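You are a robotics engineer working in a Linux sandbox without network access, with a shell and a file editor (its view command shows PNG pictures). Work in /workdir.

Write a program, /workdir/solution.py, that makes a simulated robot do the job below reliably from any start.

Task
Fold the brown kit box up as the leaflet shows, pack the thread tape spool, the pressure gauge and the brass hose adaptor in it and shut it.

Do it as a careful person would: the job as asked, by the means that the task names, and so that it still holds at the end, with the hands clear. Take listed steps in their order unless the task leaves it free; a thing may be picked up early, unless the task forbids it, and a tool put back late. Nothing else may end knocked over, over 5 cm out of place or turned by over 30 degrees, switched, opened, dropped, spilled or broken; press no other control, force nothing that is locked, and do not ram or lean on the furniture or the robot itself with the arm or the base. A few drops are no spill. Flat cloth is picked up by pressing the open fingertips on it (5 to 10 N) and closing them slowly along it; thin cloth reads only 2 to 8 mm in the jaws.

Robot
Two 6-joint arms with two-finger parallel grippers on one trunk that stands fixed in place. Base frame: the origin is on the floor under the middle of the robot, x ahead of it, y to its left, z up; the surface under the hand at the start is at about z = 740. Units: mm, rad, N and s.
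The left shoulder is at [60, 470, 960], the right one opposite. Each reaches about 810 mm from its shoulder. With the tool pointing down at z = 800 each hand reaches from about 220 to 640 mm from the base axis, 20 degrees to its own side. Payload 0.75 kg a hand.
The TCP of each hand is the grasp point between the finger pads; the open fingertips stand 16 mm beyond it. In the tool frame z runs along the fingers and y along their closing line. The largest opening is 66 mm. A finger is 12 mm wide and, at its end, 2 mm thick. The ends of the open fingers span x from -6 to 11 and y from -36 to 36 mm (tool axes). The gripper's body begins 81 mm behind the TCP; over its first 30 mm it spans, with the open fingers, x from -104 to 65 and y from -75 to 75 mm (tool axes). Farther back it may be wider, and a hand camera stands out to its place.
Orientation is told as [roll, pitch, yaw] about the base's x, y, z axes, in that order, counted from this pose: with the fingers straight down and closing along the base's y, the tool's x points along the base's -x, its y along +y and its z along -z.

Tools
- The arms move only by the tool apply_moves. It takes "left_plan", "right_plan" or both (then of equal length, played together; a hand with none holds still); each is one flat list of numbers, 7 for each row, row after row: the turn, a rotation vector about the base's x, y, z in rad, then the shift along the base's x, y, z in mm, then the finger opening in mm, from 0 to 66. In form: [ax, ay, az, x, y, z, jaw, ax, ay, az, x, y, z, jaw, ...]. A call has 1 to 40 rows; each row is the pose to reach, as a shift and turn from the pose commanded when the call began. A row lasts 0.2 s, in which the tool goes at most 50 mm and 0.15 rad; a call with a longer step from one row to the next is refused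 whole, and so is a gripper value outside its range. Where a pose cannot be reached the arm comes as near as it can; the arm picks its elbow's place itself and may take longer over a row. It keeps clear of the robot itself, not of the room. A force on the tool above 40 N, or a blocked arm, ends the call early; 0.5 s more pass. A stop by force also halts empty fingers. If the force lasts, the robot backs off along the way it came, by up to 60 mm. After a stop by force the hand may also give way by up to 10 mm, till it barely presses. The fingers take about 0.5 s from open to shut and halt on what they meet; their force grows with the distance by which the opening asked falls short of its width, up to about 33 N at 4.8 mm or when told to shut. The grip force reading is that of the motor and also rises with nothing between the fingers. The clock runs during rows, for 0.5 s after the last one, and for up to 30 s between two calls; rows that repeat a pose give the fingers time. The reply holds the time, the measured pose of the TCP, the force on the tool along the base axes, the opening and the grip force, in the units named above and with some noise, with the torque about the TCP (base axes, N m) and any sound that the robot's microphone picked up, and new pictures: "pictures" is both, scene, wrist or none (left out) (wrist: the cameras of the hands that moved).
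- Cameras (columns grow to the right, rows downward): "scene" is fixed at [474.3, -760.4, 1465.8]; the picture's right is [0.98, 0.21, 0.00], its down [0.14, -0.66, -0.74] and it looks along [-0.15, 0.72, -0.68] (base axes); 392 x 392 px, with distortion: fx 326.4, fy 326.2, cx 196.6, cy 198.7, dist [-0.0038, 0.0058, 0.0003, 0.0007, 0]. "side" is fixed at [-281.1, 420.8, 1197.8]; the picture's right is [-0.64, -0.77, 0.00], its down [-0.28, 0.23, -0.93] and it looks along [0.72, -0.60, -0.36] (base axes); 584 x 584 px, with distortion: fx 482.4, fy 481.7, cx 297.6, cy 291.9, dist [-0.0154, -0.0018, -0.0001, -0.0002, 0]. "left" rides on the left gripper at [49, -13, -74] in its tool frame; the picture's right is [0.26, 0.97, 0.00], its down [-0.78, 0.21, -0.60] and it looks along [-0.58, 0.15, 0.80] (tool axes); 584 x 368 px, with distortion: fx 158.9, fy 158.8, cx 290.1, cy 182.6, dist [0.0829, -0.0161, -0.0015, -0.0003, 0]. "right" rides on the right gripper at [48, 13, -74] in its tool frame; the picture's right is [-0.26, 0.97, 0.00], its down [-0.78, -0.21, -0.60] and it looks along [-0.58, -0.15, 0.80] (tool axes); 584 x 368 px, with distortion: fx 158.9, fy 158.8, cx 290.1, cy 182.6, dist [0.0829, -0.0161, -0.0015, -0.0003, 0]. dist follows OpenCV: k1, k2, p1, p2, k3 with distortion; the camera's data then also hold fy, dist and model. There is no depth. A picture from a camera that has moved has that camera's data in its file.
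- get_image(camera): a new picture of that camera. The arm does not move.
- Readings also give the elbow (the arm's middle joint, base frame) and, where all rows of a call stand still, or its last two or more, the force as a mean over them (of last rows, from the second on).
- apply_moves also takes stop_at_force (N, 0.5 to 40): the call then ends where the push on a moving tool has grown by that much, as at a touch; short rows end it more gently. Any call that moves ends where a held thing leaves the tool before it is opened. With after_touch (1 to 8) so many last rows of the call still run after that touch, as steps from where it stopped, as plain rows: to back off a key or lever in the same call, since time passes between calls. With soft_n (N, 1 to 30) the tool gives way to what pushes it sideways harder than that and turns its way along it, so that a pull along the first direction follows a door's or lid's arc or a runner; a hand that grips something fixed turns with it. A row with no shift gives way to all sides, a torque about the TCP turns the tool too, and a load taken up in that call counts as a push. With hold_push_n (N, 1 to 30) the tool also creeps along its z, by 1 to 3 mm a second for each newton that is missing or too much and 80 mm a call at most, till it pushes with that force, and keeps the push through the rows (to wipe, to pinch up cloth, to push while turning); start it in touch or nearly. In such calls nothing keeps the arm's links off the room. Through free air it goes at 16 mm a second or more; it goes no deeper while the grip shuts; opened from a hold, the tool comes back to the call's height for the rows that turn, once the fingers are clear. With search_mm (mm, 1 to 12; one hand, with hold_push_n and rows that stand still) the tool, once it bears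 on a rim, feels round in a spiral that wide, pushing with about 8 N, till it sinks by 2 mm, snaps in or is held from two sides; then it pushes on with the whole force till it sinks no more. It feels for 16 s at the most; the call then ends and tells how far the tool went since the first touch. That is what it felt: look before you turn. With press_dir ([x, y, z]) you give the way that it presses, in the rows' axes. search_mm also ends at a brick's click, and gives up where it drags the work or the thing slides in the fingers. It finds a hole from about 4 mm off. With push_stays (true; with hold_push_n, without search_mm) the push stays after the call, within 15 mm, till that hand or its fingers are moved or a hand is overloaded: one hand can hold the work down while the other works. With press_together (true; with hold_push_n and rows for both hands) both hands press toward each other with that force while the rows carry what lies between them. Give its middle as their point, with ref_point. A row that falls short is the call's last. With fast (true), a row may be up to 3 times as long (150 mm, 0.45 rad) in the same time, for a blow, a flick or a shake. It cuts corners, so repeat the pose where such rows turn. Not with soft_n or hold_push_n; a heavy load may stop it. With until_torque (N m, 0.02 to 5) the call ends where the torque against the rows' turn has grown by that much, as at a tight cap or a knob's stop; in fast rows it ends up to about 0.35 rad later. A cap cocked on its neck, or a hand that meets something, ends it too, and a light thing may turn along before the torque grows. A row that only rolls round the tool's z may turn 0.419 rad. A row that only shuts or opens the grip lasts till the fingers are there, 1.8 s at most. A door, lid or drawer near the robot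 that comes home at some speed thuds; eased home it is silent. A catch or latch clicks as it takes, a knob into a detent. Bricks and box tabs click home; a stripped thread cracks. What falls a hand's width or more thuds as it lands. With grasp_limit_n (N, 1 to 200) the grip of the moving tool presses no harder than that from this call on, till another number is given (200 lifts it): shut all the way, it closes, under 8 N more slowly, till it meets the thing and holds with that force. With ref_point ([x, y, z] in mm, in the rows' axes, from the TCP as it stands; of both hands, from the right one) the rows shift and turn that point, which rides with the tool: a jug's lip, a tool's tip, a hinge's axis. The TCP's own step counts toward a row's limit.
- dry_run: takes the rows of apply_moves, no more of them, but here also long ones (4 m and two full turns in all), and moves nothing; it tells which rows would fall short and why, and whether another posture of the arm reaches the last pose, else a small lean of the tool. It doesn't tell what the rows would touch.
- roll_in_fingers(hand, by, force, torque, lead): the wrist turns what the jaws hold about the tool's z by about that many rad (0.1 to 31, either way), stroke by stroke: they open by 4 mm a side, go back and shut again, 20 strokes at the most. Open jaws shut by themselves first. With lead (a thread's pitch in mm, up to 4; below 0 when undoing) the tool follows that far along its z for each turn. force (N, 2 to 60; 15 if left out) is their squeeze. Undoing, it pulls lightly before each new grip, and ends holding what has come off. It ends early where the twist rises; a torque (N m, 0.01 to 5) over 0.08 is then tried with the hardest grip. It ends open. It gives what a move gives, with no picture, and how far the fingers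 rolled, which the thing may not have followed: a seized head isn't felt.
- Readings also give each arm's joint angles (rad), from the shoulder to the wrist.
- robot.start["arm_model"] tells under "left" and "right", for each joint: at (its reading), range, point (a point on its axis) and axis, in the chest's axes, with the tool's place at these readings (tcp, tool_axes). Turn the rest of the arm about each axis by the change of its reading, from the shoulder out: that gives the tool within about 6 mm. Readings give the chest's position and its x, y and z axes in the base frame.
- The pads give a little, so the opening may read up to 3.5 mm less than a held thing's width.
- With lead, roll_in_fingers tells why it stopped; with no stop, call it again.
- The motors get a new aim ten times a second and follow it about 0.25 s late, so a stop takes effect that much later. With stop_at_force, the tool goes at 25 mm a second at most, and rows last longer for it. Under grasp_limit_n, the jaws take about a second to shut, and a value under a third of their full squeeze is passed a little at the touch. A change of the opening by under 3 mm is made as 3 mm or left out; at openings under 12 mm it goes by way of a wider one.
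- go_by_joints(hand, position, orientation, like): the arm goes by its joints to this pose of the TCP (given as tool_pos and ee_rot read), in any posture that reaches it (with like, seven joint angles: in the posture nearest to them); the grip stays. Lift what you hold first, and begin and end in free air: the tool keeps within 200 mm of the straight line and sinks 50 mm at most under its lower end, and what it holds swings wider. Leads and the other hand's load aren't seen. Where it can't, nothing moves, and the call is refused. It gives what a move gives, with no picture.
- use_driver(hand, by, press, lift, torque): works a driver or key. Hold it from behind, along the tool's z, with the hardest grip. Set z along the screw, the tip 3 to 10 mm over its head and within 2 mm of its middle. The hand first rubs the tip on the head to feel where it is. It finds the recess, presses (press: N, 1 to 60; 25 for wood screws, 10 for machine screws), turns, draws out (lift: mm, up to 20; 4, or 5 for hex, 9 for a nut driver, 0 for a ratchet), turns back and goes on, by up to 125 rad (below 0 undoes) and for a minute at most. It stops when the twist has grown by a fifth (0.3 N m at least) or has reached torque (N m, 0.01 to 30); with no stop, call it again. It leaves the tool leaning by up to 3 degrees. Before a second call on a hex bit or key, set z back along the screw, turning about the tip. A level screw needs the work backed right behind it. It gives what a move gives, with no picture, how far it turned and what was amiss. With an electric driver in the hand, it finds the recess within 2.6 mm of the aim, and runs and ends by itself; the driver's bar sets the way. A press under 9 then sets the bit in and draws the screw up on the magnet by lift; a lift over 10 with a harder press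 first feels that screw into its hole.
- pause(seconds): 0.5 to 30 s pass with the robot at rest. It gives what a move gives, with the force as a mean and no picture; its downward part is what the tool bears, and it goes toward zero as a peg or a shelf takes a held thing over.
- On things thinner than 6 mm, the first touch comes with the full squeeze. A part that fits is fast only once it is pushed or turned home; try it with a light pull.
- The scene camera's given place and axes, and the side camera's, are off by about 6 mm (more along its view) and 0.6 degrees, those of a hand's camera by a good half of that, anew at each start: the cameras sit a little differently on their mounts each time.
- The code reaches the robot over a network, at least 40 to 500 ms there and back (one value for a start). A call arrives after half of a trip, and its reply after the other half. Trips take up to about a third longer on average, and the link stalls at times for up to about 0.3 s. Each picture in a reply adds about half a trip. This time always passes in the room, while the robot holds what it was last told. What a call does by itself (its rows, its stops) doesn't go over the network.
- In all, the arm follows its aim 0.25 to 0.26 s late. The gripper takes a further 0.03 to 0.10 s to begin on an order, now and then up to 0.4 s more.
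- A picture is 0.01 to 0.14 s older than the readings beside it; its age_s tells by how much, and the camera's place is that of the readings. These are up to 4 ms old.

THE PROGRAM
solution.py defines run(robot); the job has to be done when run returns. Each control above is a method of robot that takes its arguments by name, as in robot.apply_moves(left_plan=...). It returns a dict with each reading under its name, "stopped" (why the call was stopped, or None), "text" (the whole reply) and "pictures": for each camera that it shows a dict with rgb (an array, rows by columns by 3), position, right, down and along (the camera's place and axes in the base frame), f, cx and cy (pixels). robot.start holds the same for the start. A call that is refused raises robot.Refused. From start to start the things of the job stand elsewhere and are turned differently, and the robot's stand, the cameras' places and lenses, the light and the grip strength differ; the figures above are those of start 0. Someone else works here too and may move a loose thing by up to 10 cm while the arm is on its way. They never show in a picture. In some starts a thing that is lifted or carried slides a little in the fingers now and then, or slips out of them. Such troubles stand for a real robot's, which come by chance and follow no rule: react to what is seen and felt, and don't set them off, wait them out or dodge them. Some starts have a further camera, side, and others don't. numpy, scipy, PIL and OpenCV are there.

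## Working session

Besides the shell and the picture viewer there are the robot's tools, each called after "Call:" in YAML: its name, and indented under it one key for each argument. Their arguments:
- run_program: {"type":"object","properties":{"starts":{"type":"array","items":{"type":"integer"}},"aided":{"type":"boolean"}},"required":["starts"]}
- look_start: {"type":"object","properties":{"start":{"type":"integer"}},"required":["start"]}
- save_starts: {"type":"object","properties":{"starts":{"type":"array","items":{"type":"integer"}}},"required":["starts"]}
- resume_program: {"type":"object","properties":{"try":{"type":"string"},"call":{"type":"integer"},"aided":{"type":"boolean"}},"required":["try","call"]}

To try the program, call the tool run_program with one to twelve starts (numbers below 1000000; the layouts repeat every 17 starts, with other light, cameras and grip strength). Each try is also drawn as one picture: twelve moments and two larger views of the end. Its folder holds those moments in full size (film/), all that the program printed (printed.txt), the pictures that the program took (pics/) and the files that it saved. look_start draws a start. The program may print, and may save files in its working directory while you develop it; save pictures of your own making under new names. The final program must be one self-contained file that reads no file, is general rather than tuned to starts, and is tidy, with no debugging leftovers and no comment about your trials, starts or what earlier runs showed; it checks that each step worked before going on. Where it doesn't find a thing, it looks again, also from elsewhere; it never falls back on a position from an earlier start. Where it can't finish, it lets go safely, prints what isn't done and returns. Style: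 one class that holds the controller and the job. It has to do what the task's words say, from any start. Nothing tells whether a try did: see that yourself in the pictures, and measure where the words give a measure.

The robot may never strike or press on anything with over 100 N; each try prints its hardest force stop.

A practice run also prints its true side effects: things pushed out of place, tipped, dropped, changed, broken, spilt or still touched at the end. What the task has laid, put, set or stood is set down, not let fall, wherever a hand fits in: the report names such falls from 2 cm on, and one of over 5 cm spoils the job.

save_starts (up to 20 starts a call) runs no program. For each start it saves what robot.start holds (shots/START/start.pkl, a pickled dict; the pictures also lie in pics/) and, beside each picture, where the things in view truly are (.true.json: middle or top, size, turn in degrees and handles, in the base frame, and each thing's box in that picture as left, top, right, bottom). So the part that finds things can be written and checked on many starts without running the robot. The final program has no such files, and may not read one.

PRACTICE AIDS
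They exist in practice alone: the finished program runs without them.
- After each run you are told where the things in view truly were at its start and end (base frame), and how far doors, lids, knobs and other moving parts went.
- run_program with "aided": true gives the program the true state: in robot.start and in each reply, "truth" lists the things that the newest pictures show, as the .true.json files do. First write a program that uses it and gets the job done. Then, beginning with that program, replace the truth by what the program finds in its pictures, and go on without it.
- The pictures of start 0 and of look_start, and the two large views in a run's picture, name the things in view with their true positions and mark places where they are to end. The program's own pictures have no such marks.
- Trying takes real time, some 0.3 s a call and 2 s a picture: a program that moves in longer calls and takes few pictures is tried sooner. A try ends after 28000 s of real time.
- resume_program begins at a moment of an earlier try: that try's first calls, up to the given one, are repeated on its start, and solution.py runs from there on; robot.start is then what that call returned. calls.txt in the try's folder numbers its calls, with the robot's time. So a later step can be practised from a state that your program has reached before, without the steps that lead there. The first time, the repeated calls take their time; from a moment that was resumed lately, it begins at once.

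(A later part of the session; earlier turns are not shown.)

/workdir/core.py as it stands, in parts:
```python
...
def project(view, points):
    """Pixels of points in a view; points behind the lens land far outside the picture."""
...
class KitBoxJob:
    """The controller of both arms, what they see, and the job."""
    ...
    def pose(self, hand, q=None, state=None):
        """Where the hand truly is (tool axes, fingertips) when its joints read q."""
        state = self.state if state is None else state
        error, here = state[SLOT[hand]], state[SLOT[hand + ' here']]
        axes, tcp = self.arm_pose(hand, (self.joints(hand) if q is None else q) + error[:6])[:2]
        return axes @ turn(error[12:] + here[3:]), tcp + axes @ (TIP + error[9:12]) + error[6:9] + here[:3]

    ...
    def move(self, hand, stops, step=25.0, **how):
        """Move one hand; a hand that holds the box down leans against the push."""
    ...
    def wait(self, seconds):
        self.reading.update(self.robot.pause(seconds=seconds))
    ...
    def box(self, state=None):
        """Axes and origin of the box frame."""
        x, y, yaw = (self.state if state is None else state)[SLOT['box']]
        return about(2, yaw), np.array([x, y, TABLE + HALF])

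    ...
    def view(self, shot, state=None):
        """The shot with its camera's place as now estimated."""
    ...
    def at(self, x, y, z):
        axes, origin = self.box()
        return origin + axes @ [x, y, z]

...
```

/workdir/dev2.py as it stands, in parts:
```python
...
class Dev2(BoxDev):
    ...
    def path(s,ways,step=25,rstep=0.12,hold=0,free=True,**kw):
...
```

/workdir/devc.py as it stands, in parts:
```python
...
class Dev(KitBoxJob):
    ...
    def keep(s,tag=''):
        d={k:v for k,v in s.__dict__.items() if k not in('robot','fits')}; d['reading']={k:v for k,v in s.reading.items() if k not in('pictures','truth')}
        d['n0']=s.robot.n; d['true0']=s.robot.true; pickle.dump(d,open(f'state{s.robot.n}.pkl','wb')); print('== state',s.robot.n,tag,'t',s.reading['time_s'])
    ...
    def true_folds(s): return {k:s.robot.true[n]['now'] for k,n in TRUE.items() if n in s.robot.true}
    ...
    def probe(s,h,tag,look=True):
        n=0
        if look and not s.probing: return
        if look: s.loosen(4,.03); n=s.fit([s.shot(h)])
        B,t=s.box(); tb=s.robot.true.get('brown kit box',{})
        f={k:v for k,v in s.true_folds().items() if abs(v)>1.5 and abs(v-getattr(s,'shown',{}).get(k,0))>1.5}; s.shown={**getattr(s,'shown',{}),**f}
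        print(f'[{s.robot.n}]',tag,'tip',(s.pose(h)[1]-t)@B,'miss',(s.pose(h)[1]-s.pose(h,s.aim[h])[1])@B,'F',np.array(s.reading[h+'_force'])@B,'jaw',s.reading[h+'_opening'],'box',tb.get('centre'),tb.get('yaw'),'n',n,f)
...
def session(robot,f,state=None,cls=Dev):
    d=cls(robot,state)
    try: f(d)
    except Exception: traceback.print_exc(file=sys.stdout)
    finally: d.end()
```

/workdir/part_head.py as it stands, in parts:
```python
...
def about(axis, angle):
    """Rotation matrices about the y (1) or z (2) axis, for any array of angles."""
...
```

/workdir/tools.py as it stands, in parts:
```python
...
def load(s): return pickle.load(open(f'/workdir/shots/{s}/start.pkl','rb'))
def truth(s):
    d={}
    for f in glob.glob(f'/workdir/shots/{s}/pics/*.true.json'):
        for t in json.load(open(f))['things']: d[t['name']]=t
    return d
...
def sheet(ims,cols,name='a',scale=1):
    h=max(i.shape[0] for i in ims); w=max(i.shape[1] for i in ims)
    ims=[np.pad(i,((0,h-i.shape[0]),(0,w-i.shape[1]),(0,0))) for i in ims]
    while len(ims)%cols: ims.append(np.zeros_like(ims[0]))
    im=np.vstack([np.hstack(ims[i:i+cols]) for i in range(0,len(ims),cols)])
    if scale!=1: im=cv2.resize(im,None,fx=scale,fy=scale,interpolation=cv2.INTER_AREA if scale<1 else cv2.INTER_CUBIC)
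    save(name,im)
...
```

View /workdir/v/a.png

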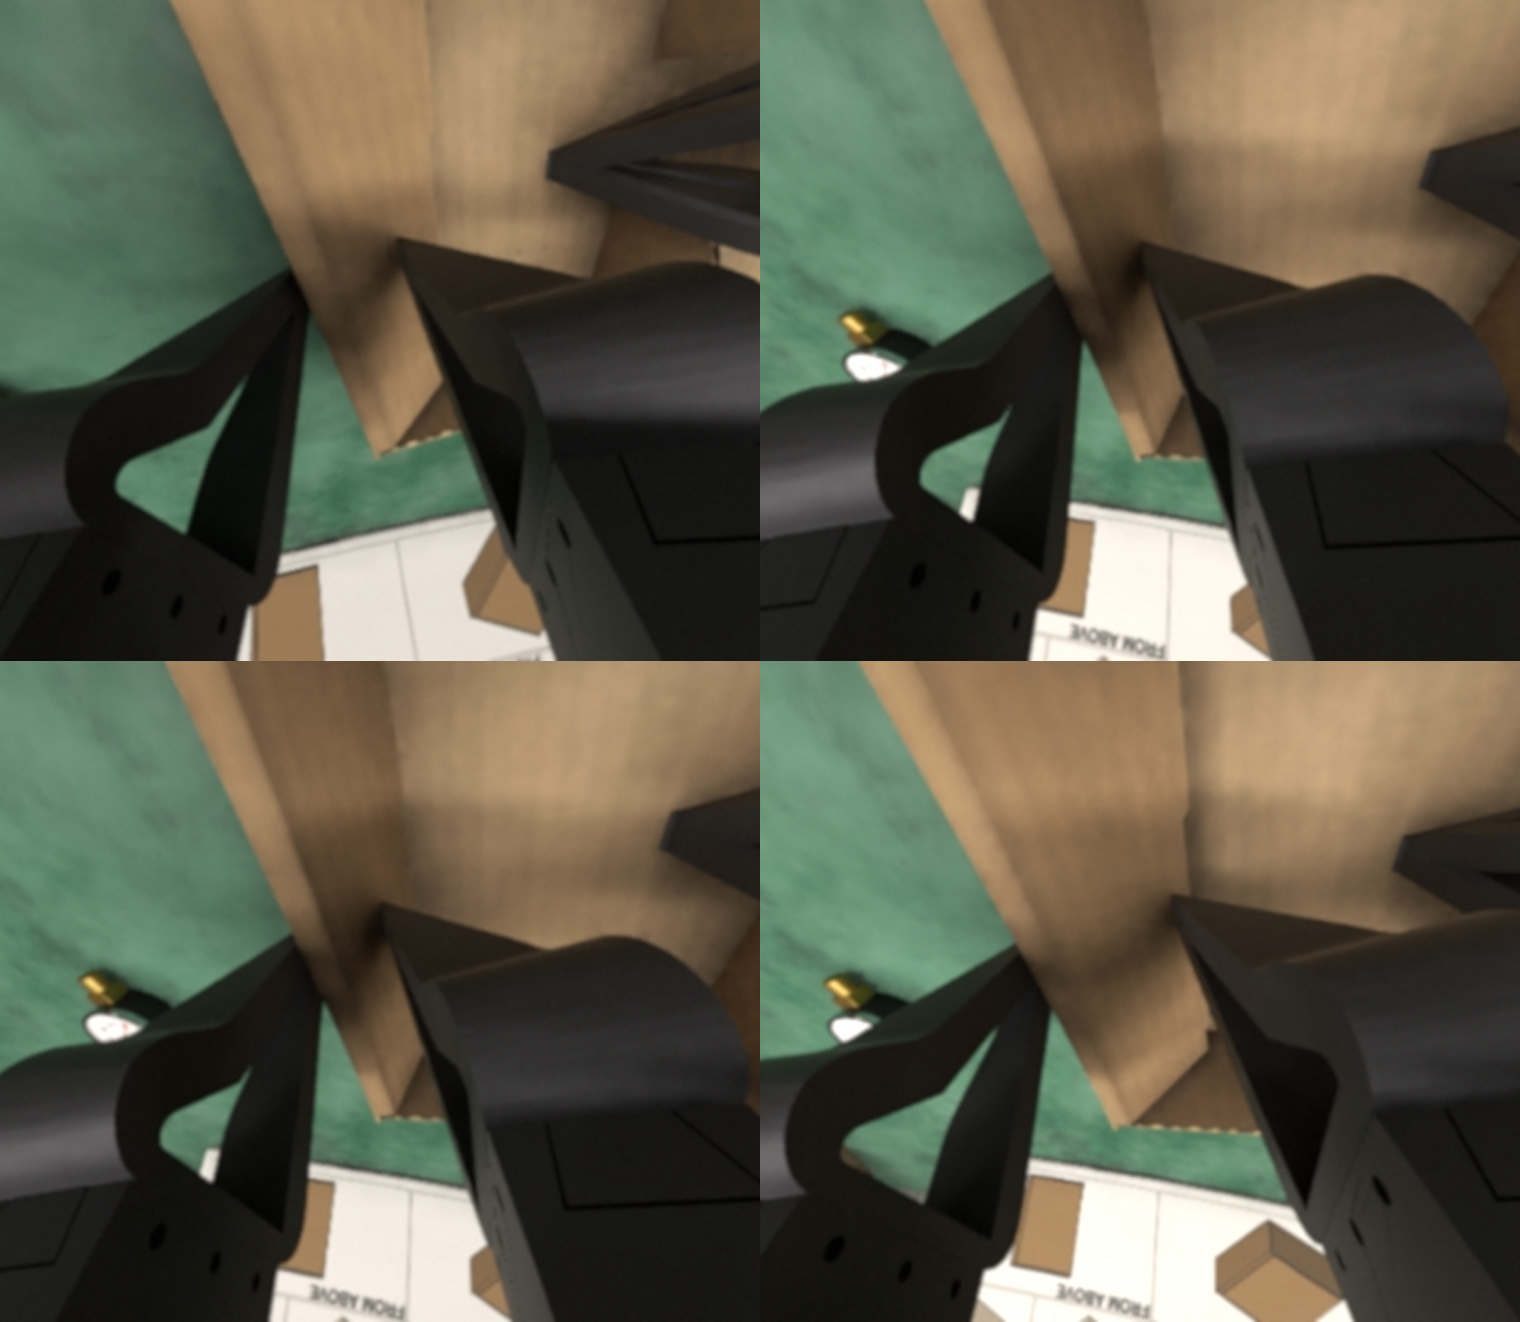

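```bash
cd /workdir && cat > solution.py <<'EOF'
import sys; sys.path.insert(0,'/workdir')
from devc import *
def job(d):
    h,_=d.team
    d.move(h,[(None,d.at(0,-48,20),44,np.zeros(3))],5,free=False,rest=2); d.probe(h,'low')
    d.move(h,[(None,d.at(0,-52,14),30,-4*Z),(None,d.at(0,-54,11),26,-5*Z)],2,free=False,rest=2); d.probe(h,'a'); print(d.reading[h+'_finger_force'])
    d.move(h,[(None,d.at(0,-58,10),18,-5*Z)],2,free=False,rest=2); d.probe(h,'b'); print(d.reading[h+'_finger_force'])
    d.move(h,[(None,d.at(0,-63,9),0,-5*Z)],2,free=False,rest=3); d.probe(h,'c'); print(d.reading[h+'_finger_force'])
    d.keep()
    d.move(h,[(None,None,40,np.zeros(3)),(),()],free=False,rest=2); d.probe(h,'open')
def run(robot): session(robot,job,'/workdir/runs/032_start2/state154.pkl')
EOF
```

```text
(no output)
```

Call:
resume_program:
  try: "032_start2"
  call: 154
  aided: true

```text
start 2: the program ran to its end; ended at 415 s after 10 calls; force stops 0; side effects: kit box is still touched; kit box inner is still touched; kit box lid is still touched; picture: runs/033_start2/film.png
truly, at the start (base frame, mm): brown kit box middle [425.0, 62.0, 741.0], turned 22.0 degrees; thread tape spool middle [266.0, -309.0, 749.0], turned 54.0 degrees; brown kit box inside top [425.0, 64.0, 743.0], turned 22.0 degrees; pressure gauge middle [513.0, -219.0, 750.0], turned -68.0 degrees; brass hose adaptor middle [422.0, -228.0, 751.0], turned -55.0 degrees; brown kit box left back ear middle [291.0, 106.0, 741.0], turned to 0.0 degrees (shut 90.0, open 0.0); brown kit box left side middle [326.0, 21.0, 741.0], turned to -0.0 degrees (shut 90.0, open 0.0); brown kit box left lid wing middle [267.0, 194.0, 741.0], turned to 0.0 degrees (shut 90.0, open 0.0);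 brown kit box back wall middle [390.0, 148.0, 741.0], turned to -0.0 degrees (shut 90.0, open 0.0); brown kit box left front ear middle [362.0, -64.0, 741.0], turned to -0.0 degrees (shut 90.0, open 0.0); brown kit box lid middle [357.0, 228.0, 741.0], turned to -0.0 degrees (shut 90.0, open 0.0); brown kit box front wall middle [460.0, -23.0, 741.0], turned to -0.0 degrees (shut 90.0, open 0.0); brown kit box inner wall middle [482.0, -76.0, 741.0], turned to -0.0 degrees (shut 90.0, open 0.0); brown kit box wall top middle [471.0, -50.0, 741.0], turned to -0.0 degrees (shut 90.0, open 0.0); brown kit box lid flap middle [326.0, 304.0, 741.0], turned to 0.0 degrees (shut 90.0, open 0.0); brown kit box right back ear middle [489.0, 188.0, 741.0], turned to 0.0 degrees (shut 90.0, open 0.0)
truly, at the end (base frame, mm): brown kit box middle [400.0, -28.0, 741.0], turned 18.0 degrees; thread tape spool middle [266.0, -309.0, 749.0], turned 54.0 degrees; brown kit box inside top [400.0, -26.0, 743.0], turned 18.0 degrees; pressure gauge middle [513.0, -219.0, 750.0], turned -68.0 degrees; brass hose adaptor middle [381.0, -292.0, 751.0], turned -47.0 degrees; brown kit box inner wall middle [416.0, -77.0, 771.0], turned to 80.9 degrees (shut 90.0, open 0.0); brown kit box front wall middle [422.0, -92.0, 767.0], turned to 88.0 degrees (shut 90.0, open 0.0); brown kit box wall top middle [421.0, -90.0, 793.0], turned to 76.5 degrees (shut 90.0, open 0.0); brown kit box right front ear middle [470.0, -72.0, 767.0], turned to 89.5 degrees (shut 90.0, open 0.0); brown kit box back wall middle [372.0, 60.0, 741.0], turned to 0.0 degrees (shut 90.0, open 0.0); brown kit box right back ear middle [430.0, 50.0, 767.0], turned to 86.6 degrees (shut 90.0, open 0.0); brown kit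 box left front ear middle [371.0, -105.0, 767.0], turned to 89.5 degrees (shut 90.0, open 0.0); brown kit box left back ear middle [330.0, 17.0, 767.0], turned to 86.9 degrees (shut 90.0, open 0.0); brown kit box right side middle [478.0, -2.0, 767.0], turned to 89.9 degrees (shut 90.0, open 0.0); brown kit box left side middle [323.0, -53.0, 767.0], turned to 89.8 degrees (shut 90.0, open 0.0); brown kit box lid middle [344.0, 142.0, 741.0], turned to -0.0 degrees (shut 90.0, open 0.0)
truly, parts that move: brown kit box left back ear turns from 90 (shut) to 0 (open) degrees: 0 at the start, 0 to 87 on the way, 86.9 at the end; brown kit box left side turns from 90 (shut) to 0 (open) degrees: -0 at the start, -0 to 90 on the way, 89.8 at the end; brown kit box left lid wing turns from 90 (shut) to 0 (open) degrees: 0 at the start, 0 to 0 on the way, 0 at the end; brown kit box back wall turns from 90 (shut) to 0 (open) degrees: -0 at the start, -0 to 0.2 on the way, 0 at the end; brown kit box left front ear turns from 90 (shut) to 0 (open) degrees: -0 at the start, -0 to 92.3 on the way, 89.5 at the end; brown kit box lid turns from 90 (shut) to 0 (open) degrees: -0 at the start, -0.1 to -0 on the way, -0 at the end; brown kit box front wall turns from 90 (shut) to 0 (open) degrees: -0 at the start, -0 to 90.6 on the way, 88 at the end; brown kit box inner wall turns from 90 (shut) to 0 (open) degrees: -0 at the start, -0 to 98.7 on the way, 80.9 at the end
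```

```bash
cd /workdir; cat $(ls -d runs/* | tail -1)/out.txt
```

```text
[156] low tip [  0.8 -48.4  23. ] miss [ 0.6 -0.2  3. ] F [-11.3  -8.3   3.4] jaw 43.6 box [400.0, -28.0, 741.0] 18.0 n 41 {'front': 89.9}
[158] a tip [  2.1 -56.   15. ] miss [ 2.5 -2.5  3.6] F [ 2.4  0.3 10.5] jaw 27.2 box [400.0, -28.0, 741.0] 18.0 n 39 {'top': 96.2, 'inner': 61.2}
6.2
[160] b tip [  2.1 -57.9  15.2] miss [2.3 0.5 5.1] F [9.3 4.9 4.4] jaw 22.6 box [400.0, -28.0, 741.0] 18.0 n 32 {'top': 82.9, 'inner': 80.1, 'front ear+': 92.3, 'front ear-': 92.3}
17.7
[162] c tip [  1.6 -60.7  15.9] miss [2.5 2.2 7. ] F [7.4 4.7 3.9] jaw 16.8 box [400.0, -28.0, 741.0] 18.0 n 32 {'top': 71.9, 'inner': 98.7}
15.2
== state 162  t 412.8
[164] open tip [  1.8 -61.3  16.1] miss [2.5 1.5 7.1] F [3.3 3.2 0.8] jaw 39.6 box [400.0, -28.0, 741.0] 18.0 n 32 {'front': 88.0, 'top': 76.5, 'inner': 81.0, 'front ear+': 89.5, 'front ear-': 89.5}
```

```bash
cd /workdir && cat > solution.py <<'EOF'
import sys; sys.path.insert(0,'/workdir')
from devc import *
def job(d):
    h,_=d.team
    def say(t): print(t,d.reading[h+'_opening'],d.reading[h+'_finger_force'])
    d.wait(2); say('waited')
    d.move(h,[(None,None,0)],free=False,rest=3); say('again 0')
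    d.move(h,[(None,None,4)],free=False,rest=3); say('4')
    d.move(h,[(None,None,0)],free=False,rest=3); say('0'); d.probe(h,'a')
    r=d.robot.apply_moves(right_plan=[0,0,0,0,0,0,0]*6,grasp_limit_n=32); d.reading.update(r); say('limit'); d.probe(h,'b'); print(r['text'][:900])
    d.move(h,[(None,None,22)],free=False,rest=1); say('22')
    d.move(h,[(None,None,0)],free=False,rest=6); say('0'); d.probe(h,'c')
    d.keep()
    d.move(h,[(None,None,40,np.zeros(3)),(),()],free=False,rest=2); d.probe(h,'open')
def run(robot): session(robot,job,'/workdir/runs/033_start2/state162.pkl')
EOF
```

```text
(no output)
```

Call:
resume_program:
  try: "033_start2"
  call: 162
  aided: true

```text
start 2: the program ran to its end; ended at 428 s after 12 calls; force stops 0; side effects: kit box is still touched; kit box inner is still touched; kit box lid is still touched; picture: runs/034_start2/film.png
truly, at the start (base frame, mm): brown kit box middle [425.0, 62.0, 741.0], turned 22.0 degrees; thread tape spool middle [266.0, -309.0, 749.0], turned 54.0 degrees; brown kit box inside top [425.0, 64.0, 743.0], turned 22.0 degrees; pressure gauge middle [513.0, -219.0, 750.0], turned -68.0 degrees; brass hose adaptor middle [422.0, -228.0, 751.0], turned -55.0 degrees; brown kit box left back ear middle [291.0, 106.0, 741.0], turned to 0.0 degrees (shut 90.0, open 0.0); brown kit box left side middle [326.0, 21.0, 741.0], turned to -0.0 degrees (shut 90.0, open 0.0); brown kit box left lid wing middle [267.0, 194.0, 741.0], turned to 0.0 degrees (shut 90.0, open 0.0); brown kit box back wall middle [390.0, 148.0, 741.0], turned to -0.0 degrees (shut 90.0, open 0.0); brown kit box left front ear middle [362.0, -64.0, 741.0], turned to -0.0 degrees (shut 90.0, open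 0.0); brown kit box lid middle [357.0, 228.0, 741.0], turned to -0.0 degrees (shut 90.0, open 0.0); brown kit box front wall middle [460.0, -23.0, 741.0], turned to -0.0 degrees (shut 90.0, open 0.0); brown kit box inner wall middle [482.0, -76.0, 741.0], turned to -0.0 degrees (shut 90.0, open 0.0); brown kit box wall top middle [471.0, -50.0, 741.0], turned to -0.0 degrees (shut 90.0, open 0.0); brown kit box lid flap middle [326.0, 304.0, 741.0], turned to 0.0 degrees (shut 90.0, open 0.0); brown kit box right back ear middle [489.0, 188.0, 741.0], turned to 0.0 degrees (shut 90.0, open 0.0)
truly, at the end (base frame, mm): brown kit box middle [401.0, -28.0, 741.0], turned 18.0 degrees; thread tape spool middle [266.0, -309.0, 749.0], turned 54.0 degrees; brown kit box inside top [400.0, -27.0, 743.0], turned 18.0 degrees; pressure gauge middle [513.0, -219.0, 750.0], turned -68.0 degrees; brass hose adaptor middle [381.0, -292.0, 751.0], turned -47.0 degrees; brown kit box inner wall middle [417.0, -78.0, 772.0], turned to 89.5 degrees (shut 90.0, open 0.0); brown kit box front wall middle [422.0, -92.0, 767.0], turned to 88.1 degrees (shut 90.0, open 0.0); brown kit box wall top middle [421.0, -90.0, 794.0], turned to 69.7 degrees (shut 90.0, open 0.0); brown kit box back wall middle [372.0, 59.0, 741.0], turned to 0.0 degrees (shut 90.0, open 0.0); brown kit box right back ear middle [431.0, 50.0, 767.0], turned to 86.5 degrees (shut 90.0, open 0.0); brown kit box left back ear middle [330.0, 17.0, 767.0], turned to 86.9 degrees (shut 90.0, open 0.0); brown kit box right side middle [478.0, -3.0, 767.0], turned to 90.0 degrees (shut 90.0, open 0.0); brown kit box left side middle [323.0, -54.0, 767.0], turned to 89.8 degrees (shut 90.0, open 0.0); brown kit box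 lid middle [344.0, 142.0, 741.0], turned to -0.0 degrees (shut 90.0, open 0.0); brown kit box right lid wing middle [435.0, 175.0, 742.0], turned to 0.2 degrees (shut 90.0, open 0.0); brown kit box left lid wing middle [252.0, 115.0, 742.0], turned to 0.2 degrees (shut 90.0, open 0.0)
truly, parts that move: brown kit box left back ear turns from 90 (shut) to 0 (open) degrees: 0 at the start, 0 to 86.9 on the way, 86.9 at the end; brown kit box left side turns from 90 (shut) to 0 (open) degrees: -0 at the start, -0 to 90 on the way, 89.8 at the end; brown kit box left lid wing turns from 90 (shut) to 0 (open) degrees: 0 at the start, 0 to 0.2 on the way, 0.2 at the end; brown kit box back wall turns from 90 (shut) to 0 (open) degrees: -0 at the start, -0 to 0.1 on the way, 0 at the end; brown kit box left front ear turns from 90 (shut) to 0 (open) degrees: -0 at the start, -0 to -0 on the way, -0 at the end; brown kit box lid turns from 90 (shut) to 0 (open) degrees: -0 at the start, -0.1 to -0 on the way, -0 at the end; brown kit box front wall turns from 90 (shut) to 0 (open) degrees: -0 at the start, -0 to 90.6 on the way, 88.1 at the end; brown kit box inner wall turns from 90 (shut) to 0 (open) degrees: -0 at the start, -0 to 111.5 on the way, 89.5 at the end
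```

```bash
cd /workdir; cat $(ls -d runs/* | tail -1)/out.txt
```

```text
waited 10.4 21.0
again 0 10.4 21.1
4 10.4 21.0
0 10.4 21.1
[167] a tip [  2.3 -64.1  15.8] miss [ 2.8 -1.2  6.9] F [-1.7 -0.9  3.4] jaw 10.4 box [400.0, -28.0, 741.0] 18.0 n 31 {'top': 69.3, 'inner': 110.7}
limit 10.4 20.8
[169] b tip [  2.1 -63.1  15.8] miss [ 2.8 -1.1  6.9] F [-1.4 -1.5  3.2] jaw 10.4 box [400.0, -28.0, 741.0] 18.0 n 33 {}
time_s: 422.2
left_tool_pos: [392.8, 17.5, 755.8]
left_ee_rot: [-0.892, 0.024, 0.355]
left_force: [-0.1, 0.5, 18.6]
left_mean force: [0.6, -0.48, 18.07]
left_ft_torque: [0.76, 0.21, 0.19]
left_opening: 0.0
left_finger_force: 17.2
left_joint angles: [0.826, 0.775, 0.0, 1.791, 2.258, 0.414, -0.965]
left_elbow: [231.1, 285.0, 1133.0]
right_tool_pos: [430.4, -80.4, 774.7]
right_ee_rot: [-0.244, -0.011, 0.44]
right_force: [-0.8, -1.9, 3.2]
right_mean force: [-0.76, -1.42, 3.56]
right_ft_torque: [0.66, 0.16, 0.0]
right_opening: 10.4
right_finger_force: 20.8
right_joint angles: [0.894, 0.951, 0.0, 1.021, -0.232, 1.278, 0.534]
right_elbow: [235.2, -253.1, 1086.0]
right joints allow a turn about the tool's z of: [2.443, -3.491]
chest position: [-0.2, 0.0, 960.0]
chest axes: [[1.0, 0.0, 0.0003], [0.0, 1.0, 0.0001], [-0.0003, -0.0001, 1.0]]
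22 22.6 0.5
0 10.4 22.0
[172] c tip [  2.  -64.3  15.6] miss [ 2.3 -1.3  6.7] F [-3.9 -4.   3.8] jaw 10.4 box [401.0, -28.0, 741.0] 18.0 n 31 {}
== state 172  t 426.0
[174] open tip [  2.4 -63.6  15.6] miss [ 2.2 -0.6  6.7] F [-5.4 -2.6 -0.9] jaw 40.8 box [401.0, -28.0, 741.0] 18.0 n 31 {'front': 88.1, 'inner': 89.6}
```

```bash
cd /workdir && python3 - <<'EOF'
from tools import *
from core import *
F=pickle.load(open('runs/031_start2/fits.pkl','rb'))
d=KitBoxJob.__new__(KitBoxJob); d.__dict__.update(pickle.load(open('runs/031_start2/state142.pkl','rb')))
ims=[]
for f in F:
    if f['n'] in (122,123,124,125,126,127,128,131,132):
        for s in f['shots']:
            print(f['n'],s['camera']); ims.append(s['rgb'])
sheet(ims[:4],2,scale=1.4)
EOF
```

```text
125 left
128 right
131 right
132 right
```

View /workdir/v/a.png

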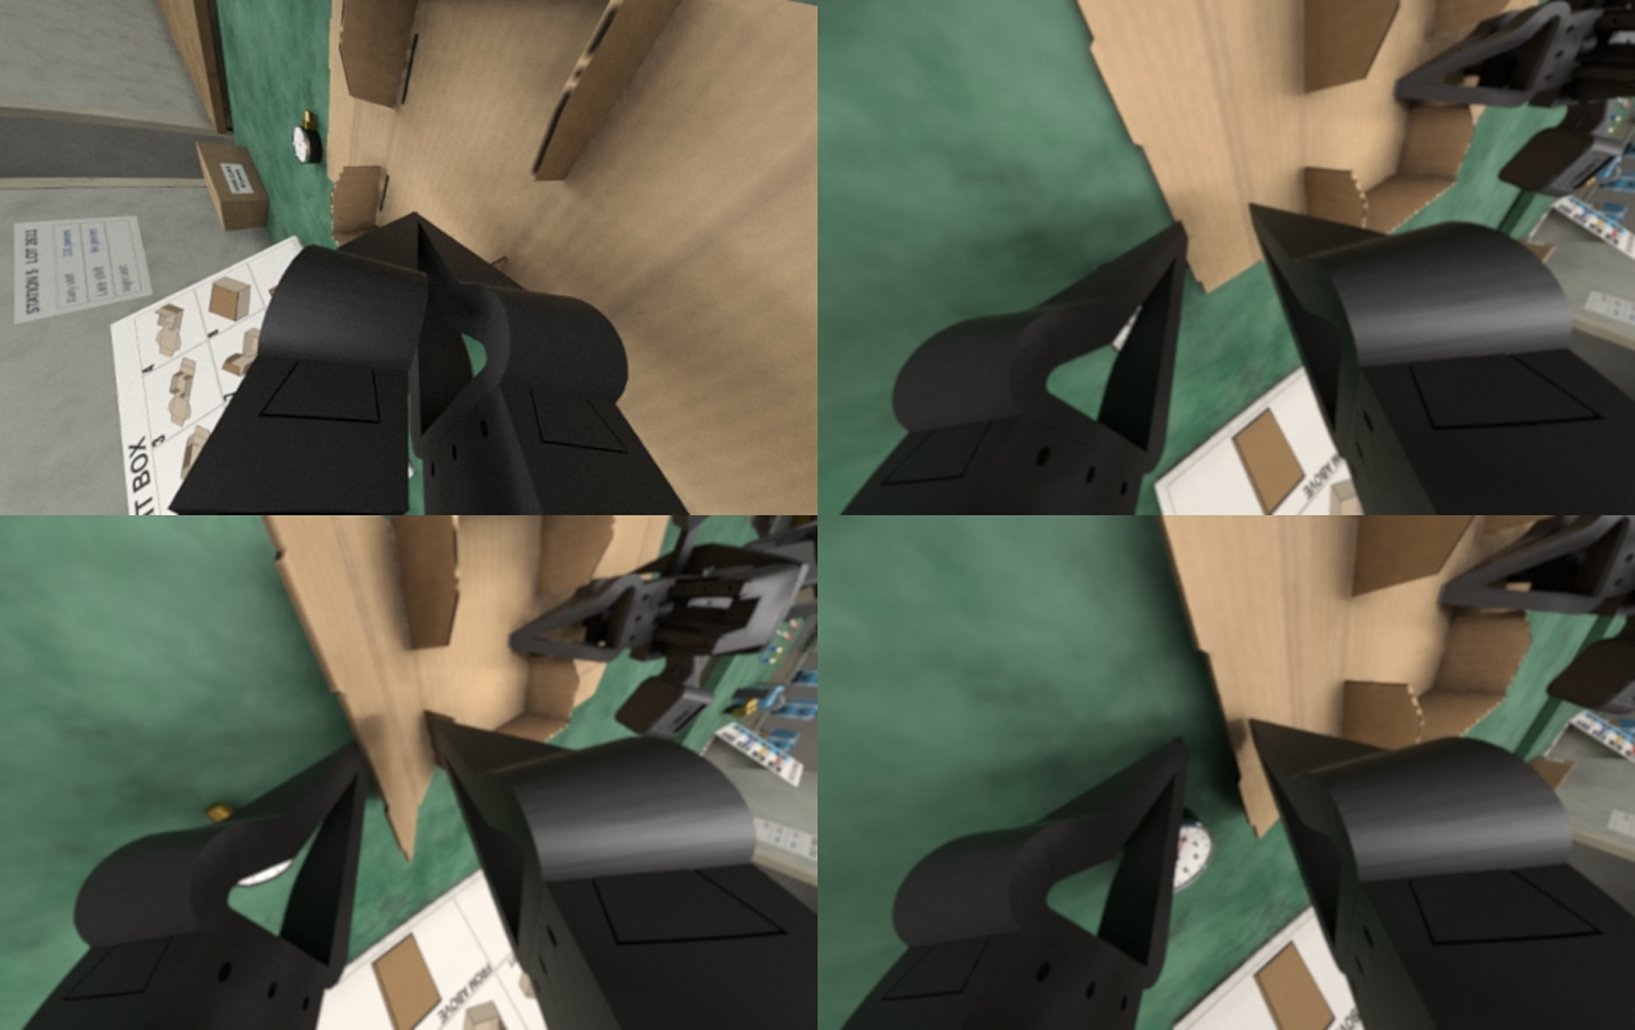

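```bash
cd /workdir && cat > solution.py <<'EOF'
import sys; sys.path.insert(0,'/workdir')
from devc import *
def job(d):
    h,_=d.team
    def say(t): print(t,d.reading[h+'_opening'],d.reading[h+'_finger_force'])
    for f in (10,15,20,25):
        d.move(h,[(None,d.pose(h)[1]-2*Z,None,-f*Z)],free=False,rest=3); d.probe(h,f'down {f}'); say('')
        if d.true_folds()['top']>86: break
    d.keep()
    d.move(h,[(None,d.pose(h)[1],None,np.zeros(3)),(None,None,40),(),()],free=False,rest=2); d.probe(h,'open')
def run(robot): session(robot,job,'/workdir/runs/034_start2/state172.pkl')
EOF
```

```text
(no output)
```

Call:
resume_program:
  try: "034_start2"
  call: 172
  aided: true

```text
start 2: the program ran to its end; ended at 438 s after 10 calls; force stops 0; side effects: kit box is still touched; kit box lid is still touched; picture: runs/035_start2/film.png
truly, at the start (base frame, mm): brown kit box middle [425.0, 62.0, 741.0], turned 22.0 degrees; thread tape spool middle [266.0, -309.0, 749.0], turned 54.0 degrees; brown kit box inside top [425.0, 64.0, 743.0], turned 22.0 degrees; pressure gauge middle [513.0, -219.0, 750.0], turned -68.0 degrees; brass hose adaptor middle [422.0, -228.0, 751.0], turned -55.0 degrees; brown kit box left back ear middle [291.0, 106.0, 741.0], turned to 0.0 degrees (shut 90.0, open 0.0); brown kit box left side middle [326.0, 21.0, 741.0], turned to -0.0 degrees (shut 90.0, open 0.0); brown kit box left lid wing middle [267.0, 194.0, 741.0], turned to 0.0 degrees (shut 90.0, open 0.0); brown kit box back wall middle [390.0, 148.0, 741.0], turned to -0.0 degrees (shut 90.0, open 0.0); brown kit box left front ear middle [362.0, -64.0, 741.0], turned to -0.0 degrees (shut 90.0, open 0.0); brown kit box lid middle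 [357.0, 228.0, 741.0], turned to -0.0 degrees (shut 90.0, open 0.0); brown kit box front wall middle [460.0, -23.0, 741.0], turned to -0.0 degrees (shut 90.0, open 0.0); brown kit box inner wall middle [482.0, -76.0, 741.0], turned to -0.0 degrees (shut 90.0, open 0.0); brown kit box wall top middle [471.0, -50.0, 741.0], turned to -0.0 degrees (shut 90.0, open 0.0); brown kit box lid flap middle [326.0, 304.0, 741.0], turned to 0.0 degrees (shut 90.0, open 0.0); brown kit box right back ear middle [489.0, 188.0, 741.0], turned to 0.0 degrees (shut 90.0, open 0.0)
truly, at the end (base frame, mm): brown kit box middle [401.0, -28.0, 741.0], turned 18.0 degrees; thread tape spool middle [266.0, -309.0, 749.0], turned 54.0 degrees; brown kit box inside top [400.0, -27.0, 743.0], turned 18.0 degrees; pressure gauge middle [513.0, -219.0, 750.0], turned -68.0 degrees; brass hose adaptor middle [381.0, -292.0, 751.0], turned -47.0 degrees; brown kit box inner wall middle [419.0, -85.0, 770.0], turned to 108.7 degrees (shut 90.0, open 0.0); brown kit box front wall middle [421.0, -91.0, 767.0], turned to 89.8 degrees (shut 90.0, open 0.0); brown kit box wall top middle [420.0, -88.0, 794.0], turned to 69.6 degrees (shut 90.0, open 0.0); brown kit box back wall middle [372.0, 59.0, 741.0], turned to 0.0 degrees (shut 90.0, open 0.0); brown kit box right back ear middle [430.0, 50.0, 767.0], turned to 86.5 degrees (shut 90.0, open 0.0); brown kit box left back ear middle [330.0, 17.0, 767.0], turned to 86.9 degrees (shut 90.0, open 0.0); brown kit box right side middle [478.0, -3.0, 767.0], turned to 90.1 degrees (shut 90.0, open 0.0); brown kit box left side middle [323.0, -54.0, 767.0], turned to 89.9 degrees (shut 90.0, open 0.0); brown kit box lid middle [344.0, 142.0, 741.0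], turned to -0.0 degrees (shut 90.0, open 0.0); brown kit box right lid wing middle [435.0, 175.0, 742.0], turned to 0.2 degrees (shut 90.0, open 0.0); brown kit box left lid wing middle [252.0, 115.0, 742.0], turned to 0.2 degrees (shut 90.0, open 0.0)
truly, parts that move: brown kit box left back ear turns from 90 (shut) to 0 (open) degrees: 0 at the start, 0 to 86.9 on the way, 86.9 at the end; brown kit box left side turns from 90 (shut) to 0 (open) degrees: -0 at the start, -0 to 90 on the way, 89.9 at the end; brown kit box left lid wing turns from 90 (shut) to 0 (open) degrees: 0 at the start, 0 to 0.2 on the way, 0.2 at the end; brown kit box back wall turns from 90 (shut) to 0 (open) degrees: -0 at the start, -0 to 0.3 on the way, 0 at the end; brown kit box left front ear turns from 90 (shut) to 0 (open) degrees: -0 at the start, -0 to -0 on the way, -0 at the end; brown kit box lid turns from 90 (shut) to 0 (open) degrees: -0 at the start, -0.1 to -0 on the way, -0 at the end; brown kit box front wall turns from 90 (shut) to 0 (open) degrees: -0 at the start, -0 to 90.5 on the way, 89.8 at the end; brown kit box inner wall turns from 90 (shut) to 0 (open) degrees: -0 at the start, -0 to 111.5 on the way, 108.7 at the end
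```

```bash
cd /workdir; cat $(ls -d runs/* | tail -1)/out.txt
```

```text
[174] down 10 tip [  2.2 -64.   16. ] miss [0.  0.2 2.3] F [-5.3 -3.2  3.5] jaw 10.4 box [401.0, -28.0, 742.0] 18.0 n 30 {}
 10.4 22.1
[176] down 15 tip [  1.4 -64.   15.7] miss [-0.1  0.   1.7] F [-9.6 -6.8  6.3] jaw 10.4 box [401.0, -28.0, 741.0] 18.0 n 31 {}
 10.4 22.4
[178] down 20 tip [  1.2 -64.1  15.7] miss [-0.1 -0.1  2. ] F [-0.9 -1.2 12.7] jaw 10.4 box [401.0, -28.0, 741.0] 18.0 n 33 {}
 10.4 22.4
[180] down 25 tip [  1.1 -64.   15.7] miss [-0.  -0.   1.9] F [-1.2 -2.4 16.4] jaw 10.4 box [401.0, -28.0, 741.0] 18.0 n 31 {}
 10.4 22.4
== state 180  t 433.8
[182] open tip [  3.7 -65.9  18. ] miss [ 2.7 -1.9  2.3] F [ 3.2  1.9 -2.8] jaw 40.0 box [401.0, -28.0, 741.0] 18.0 n 29 {'inner': 108.7}
```

```bash
cd /workdir && cat > solution.py <<'EOF'
import sys; sys.path.insert(0,'/workdir')
from devc import *
def job(d):
    h,_=d.team
    d.move(h,[(None,d.pose(h)[1],None,np.zeros(3)),(None,None,40),(),()],free=False,rest=2); d.probe(h,'open')
    d.move(h,[(None,d.at(0,-63,75))],10,rest=2); d.probe(h,'up')
    a=about(2,np.radians(-60))@d.pose(h)[0]
    d.move(h,[(a,d.at(0,-62,70),0),(None,d.at(0,-62,62))],10,rest=3); d.probe(h,'over'); d.keep()
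    for f in (5,10,15,20,25,30):
        d.move(h,[(None,d.at(0,-62,53),None,-f*Z)],free=False,rest=3); d.probe(h,f'down {f}'); print(d.true_folds()['top'])
        if d.true_folds()['top']>86: break
    d.move(h,[(None,d.at(0,-62,70),None,np.zeros(3))],free=False,rest=2); d.probe(h,'off')
    d.keep()
def run(robot): session(robot,job,'/workdir/runs/035_start2/state180.pkl')
EOF
```

```text
(no output)
```

Call:
resume_program:
  try: "035_start2"
  call: 180
  aided: true

```text
start 2: the program ran to its end; ended at 459 s after 20 calls; force stops 0; side effects: kit box is still touched; kit box lid is still touched; picture: runs/036_start2/film.png
truly, at the start (base frame, mm): brown kit box middle [425.0, 62.0, 741.0], turned 22.0 degrees; thread tape spool middle [266.0, -309.0, 749.0], turned 54.0 degrees; brown kit box inside top [425.0, 64.0, 743.0], turned 22.0 degrees; pressure gauge middle [513.0, -219.0, 750.0], turned -68.0 degrees; brass hose adaptor middle [422.0, -228.0, 751.0], turned -55.0 degrees; brown kit box left back ear middle [291.0, 106.0, 741.0], turned to 0.0 degrees (shut 90.0, open 0.0); brown kit box left side middle [326.0, 21.0, 741.0], turned to -0.0 degrees (shut 90.0, open 0.0); brown kit box left lid wing middle [267.0, 194.0, 741.0], turned to 0.0 degrees (shut 90.0, open 0.0); brown kit box back wall middle [390.0, 148.0, 741.0], turned to -0.0 degrees (shut 90.0, open 0.0); brown kit box left front ear middle [362.0, -64.0, 741.0], turned to -0.0 degrees (shut 90.0, open 0.0); brown kit box lid middle [357.0, 228.0, 741.0], turned to -0.0 degrees (shut 90.0, open 0.0); brown kit box front wall middle [460.0, -23.0, 741.0], turned to -0.0 degrees (shut 90.0, open 0.0); brown kit box inner wall middle [482.0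, -76.0, 741.0], turned to -0.0 degrees (shut 90.0, open 0.0); brown kit box wall top middle [471.0, -50.0, 741.0], turned to -0.0 degrees (shut 90.0, open 0.0); brown kit box lid flap middle [326.0, 304.0, 741.0], turned to 0.0 degrees (shut 90.0, open 0.0); brown kit box right back ear middle [489.0, 188.0, 741.0], turned to 0.0 degrees (shut 90.0, open 0.0)
truly, at the end (base frame, mm): brown kit box middle [400.0, -28.0, 741.0], turned 18.0 degrees; thread tape spool middle [266.0, -309.0, 749.0], turned 54.0 degrees; brown kit box inside top [400.0, -26.0, 743.0], turned 18.0 degrees; pressure gauge middle [513.0, -219.0, 750.0], turned -68.0 degrees; brass hose adaptor middle [381.0, -292.0, 751.0], turned -47.0 degrees; brown kit box wall top middle [420.0, -88.0, 794.0], turned to 69.8 degrees (shut 90.0, open 0.0); brown kit box back wall middle [372.0, 60.0, 741.0], turned to 0.0 degrees (shut 90.0, open 0.0); brown kit box right back ear middle [430.0, 50.0, 767.0], turned to 86.5 degrees (shut 90.0, open 0.0); brown kit box inner wall middle [419.0, -84.0, 770.0], turned to 107.7 degrees (shut 90.0, open 0.0); brown kit box left back ear middle [330.0, 17.0, 767.0], turned to 86.9 degrees (shut 90.0, open 0.0); brown kit box front wall middle [421.0, -91.0, 767.0], turned to 89.7 degrees (shut 90.0, open 0.0); brown kit box right side middle [478.0, -3.0, 767.0], turned to 90.1 degrees (shut 90.0, open 0.0); brown kit box left side middle [323.0, -54.0, 767.0], turned to 89.8 degrees (shut 90.0, open 0.0); brown kit box lid middle [344.0, 142.0, 741.0], turned to -0.0 degrees (shut 90.0, open 0.0); brown kit box right lid wing middle [435.0, 175.0, 742.0], turned to 0.2 degrees (shut 90.0, open 0.0); brown kit box left lid wing middle [252.0, 115.0, 742.0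], turned to 0.2 degrees (shut 90.0, open 0.0)
truly, parts that move: brown kit box left back ear turns from 90 (shut) to 0 (open) degrees: 0 at the start, 0 to 86.9 on the way, 86.9 at the end; brown kit box left side turns from 90 (shut) to 0 (open) degrees: -0 at the start, -0 to 90 on the way, 89.8 at the end; brown kit box left lid wing turns from 90 (shut) to 0 (open) degrees: 0 at the start, 0 to 0.2 on the way, 0.2 at the end; brown kit box back wall turns from 90 (shut) to 0 (open) degrees: -0 at the start, -0 to 0.3 on the way, 0 at the end; brown kit box left front ear turns from 90 (shut) to 0 (open) degrees: -0 at the start, -0 to -0 on the way, -0 at the end; brown kit box lid turns from 90 (shut) to 0 (open) degrees: -0 at the start, -0.1 to -0 on the way, -0 at the end; brown kit box front wall turns from 90 (shut) to 0 (open) degrees: -0 at the start, -0 to 90.5 on the way, 89.7 at the end; brown kit box inner wall turns from 90 (shut) to 0 (open) degrees: -0 at the start, -0 to 111.5 on the way, 107.7 at the end
```

```bash
cd /workdir; cat $(ls -d runs/* | tail -1)/out.txt
```

```text
[182] open tip [  3.1 -66.4  17.1] miss [ 2.  -2.5  1.4] F [ 5.8  3.9 -3.4] jaw 40.2 box [401.0, -28.0, 741.0] 18.0 n 29 {'inner': 108.5}
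[184] up tip [  3.5 -63.9  76.4] miss [ 3.2 -1.4  1.8] F [ 5.   1.4 -3.4] jaw 40.2 box [400.0, -28.0, 741.0] 18.0 n 78 {}
[186] over tip [  0.4 -60.8  62.5] miss [-0.   1.2  1.6] F [2.5 1.3 2.5] jaw 0.0 box [400.0, -28.0, 741.0] 18.0 n 62 {}
== state 186  t 444.0
[188] down 5 tip [ -1.6 -61.8  53.1] miss [-1.4  0.3  0. ] F [3.5 2.5 9.8] jaw 0.0 box [400.0, -28.0, 741.0] 18.0 n 54 {}
69.8
[190] down 10 tip [ -1.7 -61.9  53. ] miss [-1.5  0.3 -0. ] F [-10.6  -5.4  11.6] jaw 0.0 box [400.0, -28.0, 741.0] 18.0 n 55 {}
69.8
[192] down 15 tip [ -1.7 -61.9  53. ] miss [-1.7  0.1 -0. ] F [-9.3 -5.  17.1] jaw 0.0 box [400.0, -28.0, 741.0] 18.0 n 55 {}
69.9
[194] down 20 tip [ -1.6 -61.8  53. ] miss [-1.9  0.1  0.1] F [ 4.9  2.6 22.4] jaw 0.0 box [400.0, -28.0, 741.0] 18.0 n 55 {}
69.9
[196] down 25 tip [ -1.7 -61.9  53. ] miss [-1.7  0.1  0. ] F [ 7.3  3.7 24.5] jaw 0.0 box [401.0, -28.0, 741.0] 18.0 n 55 {}
70.0
[198] down 30 tip [ -1.7 -61.9  53. ] miss [-1.6  0.1  0.1] F [-6.7 -4.6 28.2] jaw 0.0 box [400.0, -28.0, 741.0] 18.0 n 55 {}
70.1
[200] off tip [  0.3 -63.   68.9] miss [ 0.1 -1.1 -1. ] F [-0.6  0.1 -3.9] jaw 0.0 box [400.0, -28.0, 741.0] 18.0 n 87 {}
== state 200  t 459.1
```

```bash
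cd /workdir && python3 - <<'EOF'
from tools import sheet,truth
import pickle
from core import *
d=KitBoxJob.__new__(KitBoxJob); d.__dict__.update(pickle.load(open('runs/031_start2/state142.pkl','rb')))
def rect(f,s,x0,x1,y0,y1,z,k=10):
    v=d.view(s,f['after']); B,o=d.box(f['after'])
    xs,ys=np.meshgrid(np.arange(x0,x1,1/k),np.arange(y1,y0,-1/k))
    uv=project(v,o+np.stack([xs,ys,0*xs+z],-1)@B.T).astype(np.float32)
    im=cv2.remap(s['rgb'],uv[...,0],uv[...,1],cv2.INTER_CUBIC)
    for y in range(y0,y1,5):
        cv2.line(im,(0,int((y1-y)*k)),(25,int((y1-y)*k)),(255,255,0)); cv2.putText(im,str(y),(28,int((y1-y)*k)+4),0,.4,(255,255,0))
    return im
ims=[]
F=pickle.load(open('runs/031_start2/fits.pkl','rb'))
for f in F:
    if f['n']==125: ims.append(rect(f,f['shots'][0],-80,80,-75,-45,1.4,8))
    if f['n']==128: ims.append(rect(f,f['shots'][0],-80,80,-185,-155,1.4,8)); ims.append(rect(f,f['shots'][0],-80,80,-140,-105,1.4,8))
F=pickle.load(open('runs/030_start2/fits.pkl','rb'))
for f in F[:2]: ims.append(rect(f,f['shots'][0],-80,80,-75,-45,1.4,8))
sheet(ims,1)
r=[]
for s in range(17):
    t=truth(s); b=t.get('brown kit box'); 
    if not b: continue
    R=about(2,np.radians(b['yaw']))[:2,:2]
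    try: r.append([((np.array(t['brown kit box '+n][k][:2] if k!='handles' else t['brown kit box '+n][k][0][:2])-b['centre'][:2])@R)[1] for n,k in (('front wall','pivot'),('front wall','centre'),('wall top','pivot'),('wall top','centre'),('inner wall','pivot'),('inner wall','centre'),('inner wall','handles'))])
    except KeyError: pass
print(np.mean(r,0),np.std(r,0),len(r))
EOF
```

```text
[ -66.54013639  -92.28709963 -117.51379051 -121.14243439 -124.41351548
 -149.61554649 -166.57848795] [0.3190874  0.30461265 0.30583642 0.41917329 0.30779775 0.35549038
 0.35050356] 13
```

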